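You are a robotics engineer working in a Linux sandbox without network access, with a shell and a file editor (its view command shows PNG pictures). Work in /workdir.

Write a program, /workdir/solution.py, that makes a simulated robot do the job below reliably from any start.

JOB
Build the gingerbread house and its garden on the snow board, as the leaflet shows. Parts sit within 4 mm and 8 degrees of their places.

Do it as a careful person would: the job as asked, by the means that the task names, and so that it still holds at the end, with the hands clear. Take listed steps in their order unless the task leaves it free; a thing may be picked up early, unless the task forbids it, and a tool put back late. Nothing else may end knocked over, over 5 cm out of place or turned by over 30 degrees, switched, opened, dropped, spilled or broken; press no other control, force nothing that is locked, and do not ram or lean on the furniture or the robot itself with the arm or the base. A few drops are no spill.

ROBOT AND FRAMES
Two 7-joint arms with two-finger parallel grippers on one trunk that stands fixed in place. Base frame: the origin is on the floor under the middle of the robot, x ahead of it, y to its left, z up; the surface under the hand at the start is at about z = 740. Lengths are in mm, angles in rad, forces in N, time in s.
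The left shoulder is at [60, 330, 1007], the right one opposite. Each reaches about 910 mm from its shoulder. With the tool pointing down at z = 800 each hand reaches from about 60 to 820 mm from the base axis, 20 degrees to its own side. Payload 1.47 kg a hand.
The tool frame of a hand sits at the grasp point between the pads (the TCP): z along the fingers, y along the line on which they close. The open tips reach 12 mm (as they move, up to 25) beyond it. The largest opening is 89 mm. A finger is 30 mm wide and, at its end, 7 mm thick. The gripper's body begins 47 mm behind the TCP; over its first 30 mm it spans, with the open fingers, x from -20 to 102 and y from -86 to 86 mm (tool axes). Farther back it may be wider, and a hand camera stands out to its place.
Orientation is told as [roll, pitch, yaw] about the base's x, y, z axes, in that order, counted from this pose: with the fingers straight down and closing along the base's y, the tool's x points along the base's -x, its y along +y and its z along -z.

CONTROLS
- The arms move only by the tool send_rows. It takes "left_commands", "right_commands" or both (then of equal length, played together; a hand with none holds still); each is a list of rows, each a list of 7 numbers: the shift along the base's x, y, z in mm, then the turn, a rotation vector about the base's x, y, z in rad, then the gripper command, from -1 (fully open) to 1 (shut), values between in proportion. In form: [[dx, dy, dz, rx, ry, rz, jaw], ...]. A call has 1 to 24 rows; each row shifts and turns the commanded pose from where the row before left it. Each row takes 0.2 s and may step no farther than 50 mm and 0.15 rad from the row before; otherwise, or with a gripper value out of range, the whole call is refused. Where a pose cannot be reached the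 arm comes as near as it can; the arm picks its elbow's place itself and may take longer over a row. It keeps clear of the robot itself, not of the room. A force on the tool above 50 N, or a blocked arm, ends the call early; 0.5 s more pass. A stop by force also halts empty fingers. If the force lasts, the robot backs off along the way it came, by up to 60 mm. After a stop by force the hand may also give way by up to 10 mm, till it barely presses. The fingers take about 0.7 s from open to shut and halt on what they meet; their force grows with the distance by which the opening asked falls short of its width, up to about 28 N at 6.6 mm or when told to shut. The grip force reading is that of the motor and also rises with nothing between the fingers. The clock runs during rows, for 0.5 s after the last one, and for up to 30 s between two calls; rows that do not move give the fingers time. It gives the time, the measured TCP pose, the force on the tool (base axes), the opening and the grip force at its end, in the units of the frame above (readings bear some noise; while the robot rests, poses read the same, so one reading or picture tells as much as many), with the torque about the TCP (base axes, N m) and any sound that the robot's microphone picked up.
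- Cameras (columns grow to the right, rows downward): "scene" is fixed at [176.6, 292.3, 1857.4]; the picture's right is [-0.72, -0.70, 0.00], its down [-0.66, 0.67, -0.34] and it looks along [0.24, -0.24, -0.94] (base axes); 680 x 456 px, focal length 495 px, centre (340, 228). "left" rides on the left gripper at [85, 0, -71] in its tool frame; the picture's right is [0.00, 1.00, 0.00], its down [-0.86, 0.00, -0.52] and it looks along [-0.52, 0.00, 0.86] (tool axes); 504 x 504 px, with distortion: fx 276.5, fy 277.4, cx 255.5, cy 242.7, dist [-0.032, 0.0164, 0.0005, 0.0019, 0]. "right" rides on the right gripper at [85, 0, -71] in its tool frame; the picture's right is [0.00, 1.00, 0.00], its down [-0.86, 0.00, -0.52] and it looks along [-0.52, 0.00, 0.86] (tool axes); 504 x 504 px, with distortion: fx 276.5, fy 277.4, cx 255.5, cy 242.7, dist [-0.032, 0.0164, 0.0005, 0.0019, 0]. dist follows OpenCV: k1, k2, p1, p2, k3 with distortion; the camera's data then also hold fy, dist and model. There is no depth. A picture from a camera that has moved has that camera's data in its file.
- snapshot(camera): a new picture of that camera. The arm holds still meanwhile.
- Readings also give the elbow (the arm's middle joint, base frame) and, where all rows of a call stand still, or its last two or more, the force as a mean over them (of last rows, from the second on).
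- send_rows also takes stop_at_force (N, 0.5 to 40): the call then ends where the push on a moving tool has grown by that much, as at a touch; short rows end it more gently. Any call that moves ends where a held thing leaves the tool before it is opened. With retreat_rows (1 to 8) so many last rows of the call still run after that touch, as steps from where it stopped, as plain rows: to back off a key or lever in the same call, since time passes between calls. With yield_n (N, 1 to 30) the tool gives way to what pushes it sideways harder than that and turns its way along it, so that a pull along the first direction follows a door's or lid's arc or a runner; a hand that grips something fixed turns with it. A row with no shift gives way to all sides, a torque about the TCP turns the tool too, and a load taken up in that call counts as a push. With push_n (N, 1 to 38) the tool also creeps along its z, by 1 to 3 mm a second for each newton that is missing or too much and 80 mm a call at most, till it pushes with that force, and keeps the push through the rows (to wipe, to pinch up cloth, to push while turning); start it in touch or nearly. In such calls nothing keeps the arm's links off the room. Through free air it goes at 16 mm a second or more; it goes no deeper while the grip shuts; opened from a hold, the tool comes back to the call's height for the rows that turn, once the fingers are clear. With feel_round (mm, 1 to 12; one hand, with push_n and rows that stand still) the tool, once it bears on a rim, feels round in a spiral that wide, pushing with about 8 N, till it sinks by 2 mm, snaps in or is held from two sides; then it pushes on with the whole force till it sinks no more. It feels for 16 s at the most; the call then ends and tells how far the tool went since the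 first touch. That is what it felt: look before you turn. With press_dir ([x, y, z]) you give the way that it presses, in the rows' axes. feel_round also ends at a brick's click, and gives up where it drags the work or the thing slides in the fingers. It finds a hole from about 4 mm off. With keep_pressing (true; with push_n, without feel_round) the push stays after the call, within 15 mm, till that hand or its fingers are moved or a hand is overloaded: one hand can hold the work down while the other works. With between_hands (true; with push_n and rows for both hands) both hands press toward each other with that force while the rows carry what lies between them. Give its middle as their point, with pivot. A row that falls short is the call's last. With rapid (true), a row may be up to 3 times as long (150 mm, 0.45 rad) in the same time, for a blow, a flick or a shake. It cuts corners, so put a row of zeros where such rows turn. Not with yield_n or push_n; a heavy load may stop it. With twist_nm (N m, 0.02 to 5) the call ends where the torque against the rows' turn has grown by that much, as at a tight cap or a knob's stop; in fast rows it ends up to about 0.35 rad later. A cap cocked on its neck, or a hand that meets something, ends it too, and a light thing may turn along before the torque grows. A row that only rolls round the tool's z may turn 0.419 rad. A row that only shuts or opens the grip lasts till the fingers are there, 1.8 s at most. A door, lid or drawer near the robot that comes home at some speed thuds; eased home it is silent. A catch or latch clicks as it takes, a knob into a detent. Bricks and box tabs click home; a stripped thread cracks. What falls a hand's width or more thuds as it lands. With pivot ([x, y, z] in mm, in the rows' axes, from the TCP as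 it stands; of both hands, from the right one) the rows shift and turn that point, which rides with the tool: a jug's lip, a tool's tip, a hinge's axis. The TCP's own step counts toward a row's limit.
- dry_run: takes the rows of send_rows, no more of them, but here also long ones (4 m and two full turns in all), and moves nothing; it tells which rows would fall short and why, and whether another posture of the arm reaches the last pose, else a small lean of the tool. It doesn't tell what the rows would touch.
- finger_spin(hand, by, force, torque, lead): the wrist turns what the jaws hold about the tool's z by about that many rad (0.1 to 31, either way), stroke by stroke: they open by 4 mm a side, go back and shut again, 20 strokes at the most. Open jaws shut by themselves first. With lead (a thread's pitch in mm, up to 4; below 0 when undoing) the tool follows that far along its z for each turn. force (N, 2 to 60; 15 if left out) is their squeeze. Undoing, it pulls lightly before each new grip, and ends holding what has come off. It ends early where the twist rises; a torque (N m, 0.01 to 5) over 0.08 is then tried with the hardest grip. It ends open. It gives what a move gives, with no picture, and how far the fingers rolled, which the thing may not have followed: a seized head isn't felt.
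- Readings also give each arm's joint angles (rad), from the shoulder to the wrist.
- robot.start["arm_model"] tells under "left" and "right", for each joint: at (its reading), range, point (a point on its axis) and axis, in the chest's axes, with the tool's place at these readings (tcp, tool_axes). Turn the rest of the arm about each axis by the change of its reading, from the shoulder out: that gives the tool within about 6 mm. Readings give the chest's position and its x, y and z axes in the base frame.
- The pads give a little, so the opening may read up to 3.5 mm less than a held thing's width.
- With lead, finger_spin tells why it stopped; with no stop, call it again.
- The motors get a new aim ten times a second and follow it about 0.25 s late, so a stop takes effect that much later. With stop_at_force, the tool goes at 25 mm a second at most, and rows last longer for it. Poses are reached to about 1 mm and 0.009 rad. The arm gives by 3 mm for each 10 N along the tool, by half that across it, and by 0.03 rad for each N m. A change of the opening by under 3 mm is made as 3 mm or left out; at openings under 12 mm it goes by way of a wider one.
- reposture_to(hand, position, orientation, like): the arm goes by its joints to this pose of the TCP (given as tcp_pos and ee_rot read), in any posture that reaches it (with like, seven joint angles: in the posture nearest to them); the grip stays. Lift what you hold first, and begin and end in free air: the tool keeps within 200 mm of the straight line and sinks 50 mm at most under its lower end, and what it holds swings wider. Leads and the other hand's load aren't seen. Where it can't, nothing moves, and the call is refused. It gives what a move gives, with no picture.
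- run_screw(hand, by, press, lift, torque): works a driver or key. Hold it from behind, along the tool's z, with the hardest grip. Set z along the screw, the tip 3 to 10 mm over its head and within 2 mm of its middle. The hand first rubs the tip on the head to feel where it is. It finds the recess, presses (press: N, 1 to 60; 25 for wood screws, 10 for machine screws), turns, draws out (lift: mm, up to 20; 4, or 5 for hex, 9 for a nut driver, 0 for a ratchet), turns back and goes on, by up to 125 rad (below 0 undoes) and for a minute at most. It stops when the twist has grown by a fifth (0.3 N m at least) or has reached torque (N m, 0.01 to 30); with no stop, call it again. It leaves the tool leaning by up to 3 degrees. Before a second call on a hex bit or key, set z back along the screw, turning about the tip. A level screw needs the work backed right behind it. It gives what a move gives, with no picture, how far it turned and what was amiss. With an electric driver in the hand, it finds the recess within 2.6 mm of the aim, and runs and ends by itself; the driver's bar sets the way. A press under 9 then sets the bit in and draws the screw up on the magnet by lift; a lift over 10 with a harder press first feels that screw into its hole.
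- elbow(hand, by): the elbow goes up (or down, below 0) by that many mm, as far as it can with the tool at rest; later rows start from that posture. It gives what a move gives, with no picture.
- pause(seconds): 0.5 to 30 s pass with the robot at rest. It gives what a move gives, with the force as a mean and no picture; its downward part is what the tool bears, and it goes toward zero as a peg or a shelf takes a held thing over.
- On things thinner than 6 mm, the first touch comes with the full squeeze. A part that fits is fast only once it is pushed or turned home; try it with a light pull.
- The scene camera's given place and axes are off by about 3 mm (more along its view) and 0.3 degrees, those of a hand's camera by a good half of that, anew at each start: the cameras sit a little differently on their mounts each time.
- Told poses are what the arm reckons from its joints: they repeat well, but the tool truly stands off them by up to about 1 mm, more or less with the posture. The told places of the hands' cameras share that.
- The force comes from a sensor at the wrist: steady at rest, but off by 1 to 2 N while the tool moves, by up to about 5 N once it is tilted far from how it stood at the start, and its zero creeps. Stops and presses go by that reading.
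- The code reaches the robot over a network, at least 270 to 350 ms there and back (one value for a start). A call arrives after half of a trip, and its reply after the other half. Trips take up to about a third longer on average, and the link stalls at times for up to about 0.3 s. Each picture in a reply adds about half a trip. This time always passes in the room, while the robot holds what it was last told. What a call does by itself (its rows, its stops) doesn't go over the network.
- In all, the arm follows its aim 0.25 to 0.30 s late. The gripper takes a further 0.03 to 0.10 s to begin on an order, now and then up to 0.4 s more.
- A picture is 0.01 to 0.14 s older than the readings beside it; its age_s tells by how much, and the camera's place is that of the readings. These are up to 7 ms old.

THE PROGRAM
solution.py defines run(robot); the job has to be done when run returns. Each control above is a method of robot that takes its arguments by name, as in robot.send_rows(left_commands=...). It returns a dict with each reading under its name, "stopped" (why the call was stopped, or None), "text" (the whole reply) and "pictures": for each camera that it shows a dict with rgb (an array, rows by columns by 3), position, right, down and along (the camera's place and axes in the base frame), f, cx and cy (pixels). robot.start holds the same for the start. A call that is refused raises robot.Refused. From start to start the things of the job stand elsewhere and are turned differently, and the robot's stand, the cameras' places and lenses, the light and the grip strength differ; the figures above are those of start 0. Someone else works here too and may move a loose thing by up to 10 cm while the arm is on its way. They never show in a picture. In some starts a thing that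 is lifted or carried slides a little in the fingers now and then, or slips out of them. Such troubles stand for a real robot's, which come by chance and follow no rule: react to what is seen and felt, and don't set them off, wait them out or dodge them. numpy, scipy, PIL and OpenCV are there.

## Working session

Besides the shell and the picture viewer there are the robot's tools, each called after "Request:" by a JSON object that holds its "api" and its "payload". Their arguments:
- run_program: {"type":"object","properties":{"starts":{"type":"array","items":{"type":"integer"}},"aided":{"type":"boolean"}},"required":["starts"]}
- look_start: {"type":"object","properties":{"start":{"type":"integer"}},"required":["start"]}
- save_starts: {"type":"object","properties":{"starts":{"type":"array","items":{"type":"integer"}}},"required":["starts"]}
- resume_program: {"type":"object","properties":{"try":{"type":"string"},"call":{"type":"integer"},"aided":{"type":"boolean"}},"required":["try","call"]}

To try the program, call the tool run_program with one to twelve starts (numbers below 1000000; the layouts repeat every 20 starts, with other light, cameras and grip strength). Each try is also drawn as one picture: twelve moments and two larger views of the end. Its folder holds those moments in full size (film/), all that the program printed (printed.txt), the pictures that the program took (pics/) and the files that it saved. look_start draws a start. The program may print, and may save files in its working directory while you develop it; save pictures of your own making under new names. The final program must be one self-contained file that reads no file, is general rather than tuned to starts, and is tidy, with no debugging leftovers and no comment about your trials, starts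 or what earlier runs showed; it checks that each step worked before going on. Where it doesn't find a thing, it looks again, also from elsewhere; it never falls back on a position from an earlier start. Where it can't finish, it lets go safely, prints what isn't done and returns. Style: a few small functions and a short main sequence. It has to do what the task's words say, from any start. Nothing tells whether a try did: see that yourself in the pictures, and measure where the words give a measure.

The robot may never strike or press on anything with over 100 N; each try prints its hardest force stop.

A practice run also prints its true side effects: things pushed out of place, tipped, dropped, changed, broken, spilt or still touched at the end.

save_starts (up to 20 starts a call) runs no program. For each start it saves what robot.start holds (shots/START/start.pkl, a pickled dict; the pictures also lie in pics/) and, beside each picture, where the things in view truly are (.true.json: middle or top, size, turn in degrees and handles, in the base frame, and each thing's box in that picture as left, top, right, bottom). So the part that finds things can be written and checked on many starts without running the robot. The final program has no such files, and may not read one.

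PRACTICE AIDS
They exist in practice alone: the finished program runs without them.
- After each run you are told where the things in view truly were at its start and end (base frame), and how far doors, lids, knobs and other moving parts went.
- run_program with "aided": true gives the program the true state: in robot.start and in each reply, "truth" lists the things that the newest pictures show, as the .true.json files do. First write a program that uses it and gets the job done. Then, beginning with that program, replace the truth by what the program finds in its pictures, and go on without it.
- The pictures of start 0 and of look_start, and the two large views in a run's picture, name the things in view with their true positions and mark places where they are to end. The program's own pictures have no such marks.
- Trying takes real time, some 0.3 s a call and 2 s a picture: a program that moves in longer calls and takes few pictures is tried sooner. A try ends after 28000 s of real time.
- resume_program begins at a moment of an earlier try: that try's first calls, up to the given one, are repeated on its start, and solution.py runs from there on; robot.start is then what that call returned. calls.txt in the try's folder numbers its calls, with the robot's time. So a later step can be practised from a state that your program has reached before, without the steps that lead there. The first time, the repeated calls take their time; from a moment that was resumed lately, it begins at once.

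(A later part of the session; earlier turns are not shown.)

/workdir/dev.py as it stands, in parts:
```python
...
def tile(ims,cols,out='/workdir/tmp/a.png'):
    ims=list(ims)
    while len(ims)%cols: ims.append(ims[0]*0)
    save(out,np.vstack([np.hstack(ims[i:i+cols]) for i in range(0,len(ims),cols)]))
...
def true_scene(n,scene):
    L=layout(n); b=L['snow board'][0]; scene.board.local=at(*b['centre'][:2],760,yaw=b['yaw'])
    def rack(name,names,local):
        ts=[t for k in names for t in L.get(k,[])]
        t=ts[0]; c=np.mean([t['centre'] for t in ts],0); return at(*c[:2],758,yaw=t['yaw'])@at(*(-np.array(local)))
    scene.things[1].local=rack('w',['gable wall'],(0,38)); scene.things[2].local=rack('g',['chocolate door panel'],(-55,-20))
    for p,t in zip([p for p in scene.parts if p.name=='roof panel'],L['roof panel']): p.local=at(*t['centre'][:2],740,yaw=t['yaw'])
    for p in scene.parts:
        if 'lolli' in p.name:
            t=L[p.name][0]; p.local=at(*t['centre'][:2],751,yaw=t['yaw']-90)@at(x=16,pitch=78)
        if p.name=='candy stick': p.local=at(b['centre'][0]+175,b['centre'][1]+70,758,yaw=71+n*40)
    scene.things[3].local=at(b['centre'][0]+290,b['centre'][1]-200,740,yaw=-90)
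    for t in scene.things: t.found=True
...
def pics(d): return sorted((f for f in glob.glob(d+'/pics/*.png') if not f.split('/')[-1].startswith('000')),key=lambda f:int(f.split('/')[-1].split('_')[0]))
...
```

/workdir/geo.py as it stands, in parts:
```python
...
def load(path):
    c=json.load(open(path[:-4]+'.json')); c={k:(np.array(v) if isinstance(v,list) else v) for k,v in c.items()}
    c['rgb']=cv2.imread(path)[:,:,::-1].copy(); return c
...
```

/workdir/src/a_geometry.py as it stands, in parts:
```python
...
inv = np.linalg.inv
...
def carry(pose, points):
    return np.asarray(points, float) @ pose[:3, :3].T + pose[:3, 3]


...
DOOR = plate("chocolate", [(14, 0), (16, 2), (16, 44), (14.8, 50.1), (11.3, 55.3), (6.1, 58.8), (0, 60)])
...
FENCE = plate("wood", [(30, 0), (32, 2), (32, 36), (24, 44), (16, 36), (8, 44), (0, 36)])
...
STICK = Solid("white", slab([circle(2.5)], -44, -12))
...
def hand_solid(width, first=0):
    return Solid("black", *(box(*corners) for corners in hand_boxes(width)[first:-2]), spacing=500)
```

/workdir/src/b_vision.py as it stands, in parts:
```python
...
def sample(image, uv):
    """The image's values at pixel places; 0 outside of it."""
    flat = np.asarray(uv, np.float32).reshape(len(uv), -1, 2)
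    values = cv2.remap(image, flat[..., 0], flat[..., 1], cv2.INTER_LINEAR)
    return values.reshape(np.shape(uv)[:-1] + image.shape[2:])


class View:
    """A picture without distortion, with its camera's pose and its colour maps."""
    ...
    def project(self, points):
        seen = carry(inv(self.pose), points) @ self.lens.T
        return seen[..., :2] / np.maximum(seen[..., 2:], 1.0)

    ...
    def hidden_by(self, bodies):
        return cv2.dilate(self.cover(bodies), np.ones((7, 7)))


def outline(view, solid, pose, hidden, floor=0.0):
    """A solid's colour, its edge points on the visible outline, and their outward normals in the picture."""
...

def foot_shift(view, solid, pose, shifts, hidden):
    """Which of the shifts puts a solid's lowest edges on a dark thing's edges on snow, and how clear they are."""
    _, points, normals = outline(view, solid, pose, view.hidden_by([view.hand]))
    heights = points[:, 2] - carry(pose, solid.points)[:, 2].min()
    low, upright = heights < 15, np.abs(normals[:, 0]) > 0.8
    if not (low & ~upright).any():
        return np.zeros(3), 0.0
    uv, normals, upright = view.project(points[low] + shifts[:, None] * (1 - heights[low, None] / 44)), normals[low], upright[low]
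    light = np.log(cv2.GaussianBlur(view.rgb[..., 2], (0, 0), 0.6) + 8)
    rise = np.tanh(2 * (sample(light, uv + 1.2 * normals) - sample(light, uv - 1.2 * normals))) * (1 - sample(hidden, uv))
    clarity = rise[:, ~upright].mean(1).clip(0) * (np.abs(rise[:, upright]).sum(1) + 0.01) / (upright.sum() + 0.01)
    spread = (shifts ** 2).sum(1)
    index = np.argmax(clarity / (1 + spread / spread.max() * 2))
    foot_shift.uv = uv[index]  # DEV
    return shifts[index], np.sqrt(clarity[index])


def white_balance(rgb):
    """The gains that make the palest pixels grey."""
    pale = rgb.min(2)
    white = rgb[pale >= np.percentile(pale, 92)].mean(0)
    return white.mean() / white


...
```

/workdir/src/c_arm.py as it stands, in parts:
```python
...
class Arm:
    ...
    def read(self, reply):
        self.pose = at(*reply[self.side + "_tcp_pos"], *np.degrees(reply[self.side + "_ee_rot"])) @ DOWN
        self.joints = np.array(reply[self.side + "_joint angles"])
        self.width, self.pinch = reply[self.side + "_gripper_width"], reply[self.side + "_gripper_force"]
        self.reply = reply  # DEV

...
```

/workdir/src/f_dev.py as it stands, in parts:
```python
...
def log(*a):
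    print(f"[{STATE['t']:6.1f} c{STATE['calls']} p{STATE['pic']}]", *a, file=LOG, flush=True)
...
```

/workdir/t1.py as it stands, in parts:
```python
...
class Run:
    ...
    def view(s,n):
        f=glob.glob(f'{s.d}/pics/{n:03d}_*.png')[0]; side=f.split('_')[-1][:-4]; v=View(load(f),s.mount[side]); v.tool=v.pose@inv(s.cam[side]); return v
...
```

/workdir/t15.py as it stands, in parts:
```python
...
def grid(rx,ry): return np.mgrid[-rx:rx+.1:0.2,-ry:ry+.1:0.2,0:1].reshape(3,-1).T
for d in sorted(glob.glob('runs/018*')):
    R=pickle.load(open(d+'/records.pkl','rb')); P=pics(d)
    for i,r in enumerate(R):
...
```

View /workdir/tmp/a.png

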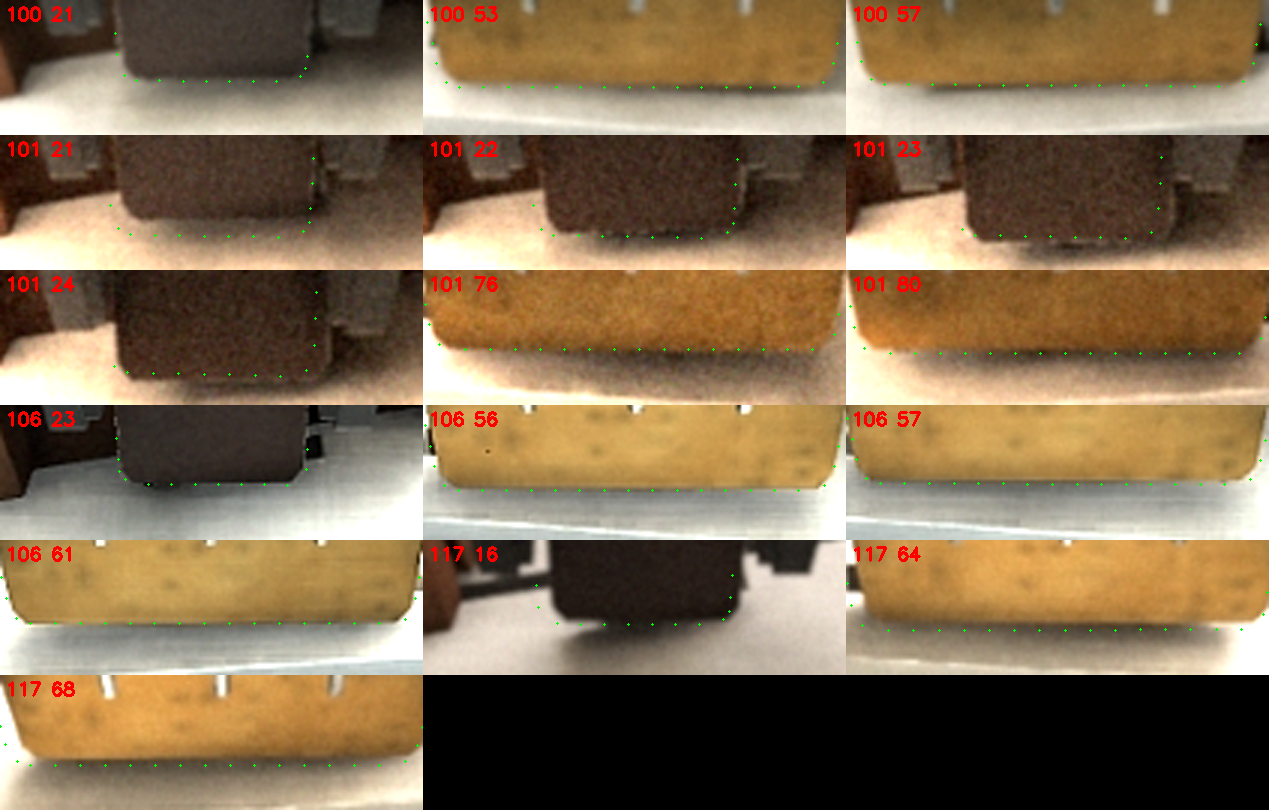

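```bash
cd /workdir && cat > t16.py <<'E'
from dev import *
ims=[]
def grid(rx,ry): return np.mgrid[-rx:rx+.1:0.2,-ry:ry+.1:0.2,0:1].reshape(3,-1).T
for d in sorted(glob.glob('runs/018*')):
    R=pickle.load(open(d+'/records.pkl','rb')); P=pics(d)
    for i,r in enumerate(R):
        if (r['name'] in('door','fence') and R[i-1]['name']=='snow board' and r['tool'][2,3]<830):
            b=R[i-1]; v=View(load(P[r['pic']-1])); v.pose=r['view']; v.hand=hand_solid({'door':32,'fence':64}.get(r['name'],22)),r['tool']
            B=b['pose']; solid={'door':DOOR,'fence':FENCE}.get(r['name'],STICK)
            _,pts,n=outline(v,solid,r['prior'],v.hidden_by([v.hand])); loc=carry(inv(r['prior']),pts); k=loc[:,2]<0.1
            sh=grid(0,14)@B[:3,:3].T; uv=v.project(pts[k]+sh[:,None])
            prof=np.log(sample(v.rgb,uv)+8).mean(1); 
            g=prof[:-6]-prof[6:]
            im=np.full((200,290,3),255,np.uint8); cv2.line(im,(140,0),(140,200),(200,200,200)); cv2.line(im,(0,150),(290,150),(200,200,200))
            for c,col in enumerate([(255,0,0),(0,160,0),(0,0,255)]): cv2.polylines(im,[np.c_[np.arange(len(g))*2+6,150-g[:,c]*250].astype(np.int32)],False,col)
            cv2.putText(im,d[-3:]+' '+str(r['pic'])+r['name'],(5,20),0,.6,(255,0,0),2); ims.append(im)
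tile(ims,4)
E
python3 t16.py
```

```text
(no output)
```

View /workdir/tmp/a.png

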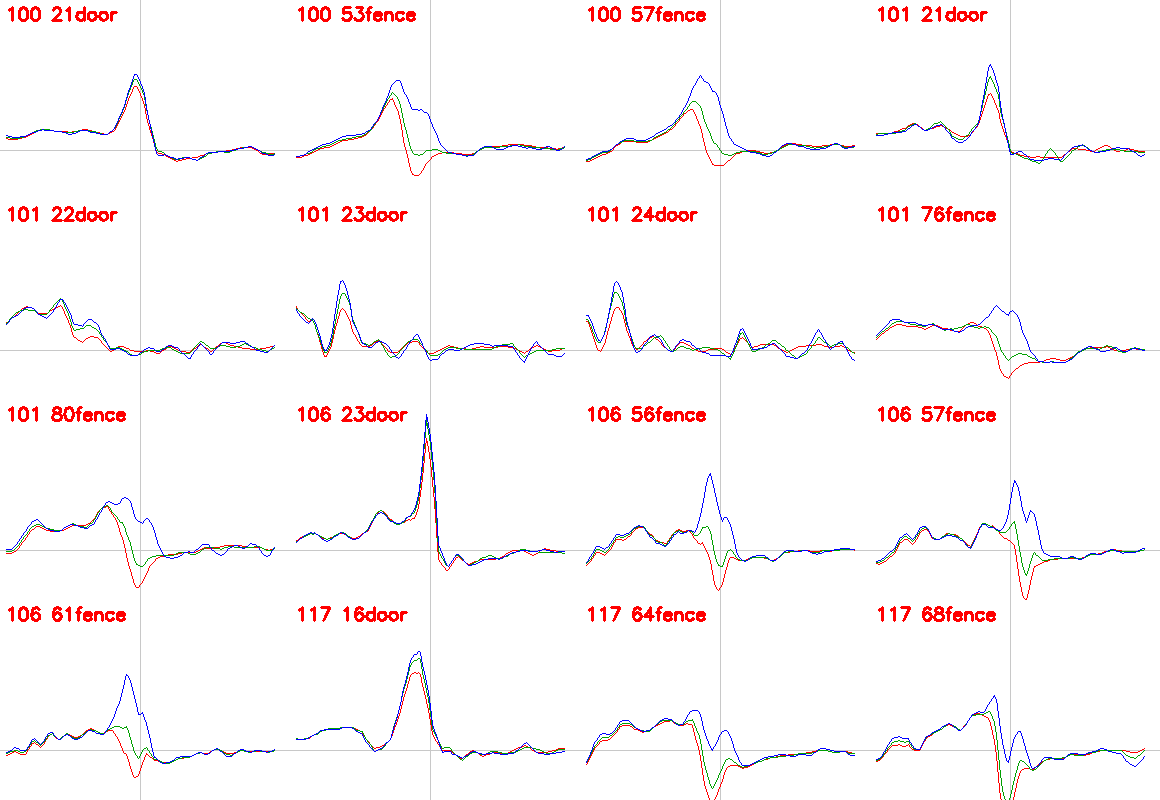

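```bash
cd /workdir && python3 - <<'E'
import re
f='src/b_vision.py'
s=open(f).read()
a=s.index('def foot_shift'); b=s.index('def white_balance')
s=s[:a]+'''def foot_shift(view, solid, pose, shifts, hidden):
    """Which of the shifts puts a solid's lowest edges where the snow begins, and how clearly they show there.

    A white stick is told from the snow by its shade, a plate from its own shadow by its colour.
    """
    top, channels = (1, [-2, 0, 2.5]) if solid.colour not in ("white", "black") else (15, [0, 0, 1])
    _, points, normals = outline(view, solid, pose, view.hidden_by([view.hand]))
    heights = carry(inv(pose), points)[:, 2:] - solid.points[:, 2].min()
    points, normals, heights = (values[heights[:, 0] < top] for values in (points, normals, heights))
    sides = (np.abs(normals[:, 0]) > 0.8) & (top > 1)
    if sides.all():
        return np.zeros(3), 0.0
    uv = view.project(points + shifts[:, None] * (1 - heights / 44))
    light = np.log(cv2.GaussianBlur(view.rgb, (0, 0), 0.6) + 8) @ np.float32(channels)
    rise = np.tanh(2 * (sample(light, uv + 1.2 * normals) - sample(light, uv - 1.2 * normals))) * (1 - sample(hidden, uv))
    clarity = rise[:, ~sides].mean(1).clip(0) * (np.abs(rise[:, sides]).sum(1) + 0.01) / (sides.sum() + 0.01)
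    spread = (shifts ** 2).sum(1)
    index = np.argmax(clarity / (1 + spread / spread.max()))
    foot_shift.uv = uv[index]  # DEV
    return shifts[index], np.sqrt(clarity[index])


'''+s[b:]
open(f,'w').write(s)
E
python3 t15.py p
```

```text
100 21 door [-0.  -0.8] 0.46 [0. 0.] 0 0.01
100 53 fence [ 0.  -2.4] 0.95 [0. 0.] 0 0.0
100 57 fence [ 0.  -1.8] 0.86 [0. 0.] 0 0.0
101 21 door [ 0.  -2.4] 0.57 [0. 0.] 0 0.0
101 22 door [ 0.  -5.4] 0.71 [0. 0.] 0 0.0
101 23 door [ 0.  -8.2] 0.75 [0. 0.] 0 0.0
101 24 door [  0. -10.] 0.77 [0. 0.] 0 0.0
101 76 fence [-0. -1.] 0.79 [0. 0.] 0 0.0
101 80 fence [ 0.  -1.6] 0.75 [0. 0.] 0 0.01
106 23 door [-0. -1.] 0.62 [0. 0.] 0 0.0
106 56 fence [ 0.  -1.4] 0.94 [0. 0.] 0 0.0
106 57 fence [-0.   0.2] 0.8 [0. 0.] 0 0.0
106 61 fence [ 0.  -1.6] 0.87 [0. 0.] 0 0.0
117 16 door [-0.  -1.6] 0.61 [0. 0.] 0 0.0
117 64 fence [ 0.  -1.8] 0.86 [0. 0.] 0 0.0
117 68 fence [ 0.  -0.8] 0.92 [0. 0.] 0 0.0
16
```

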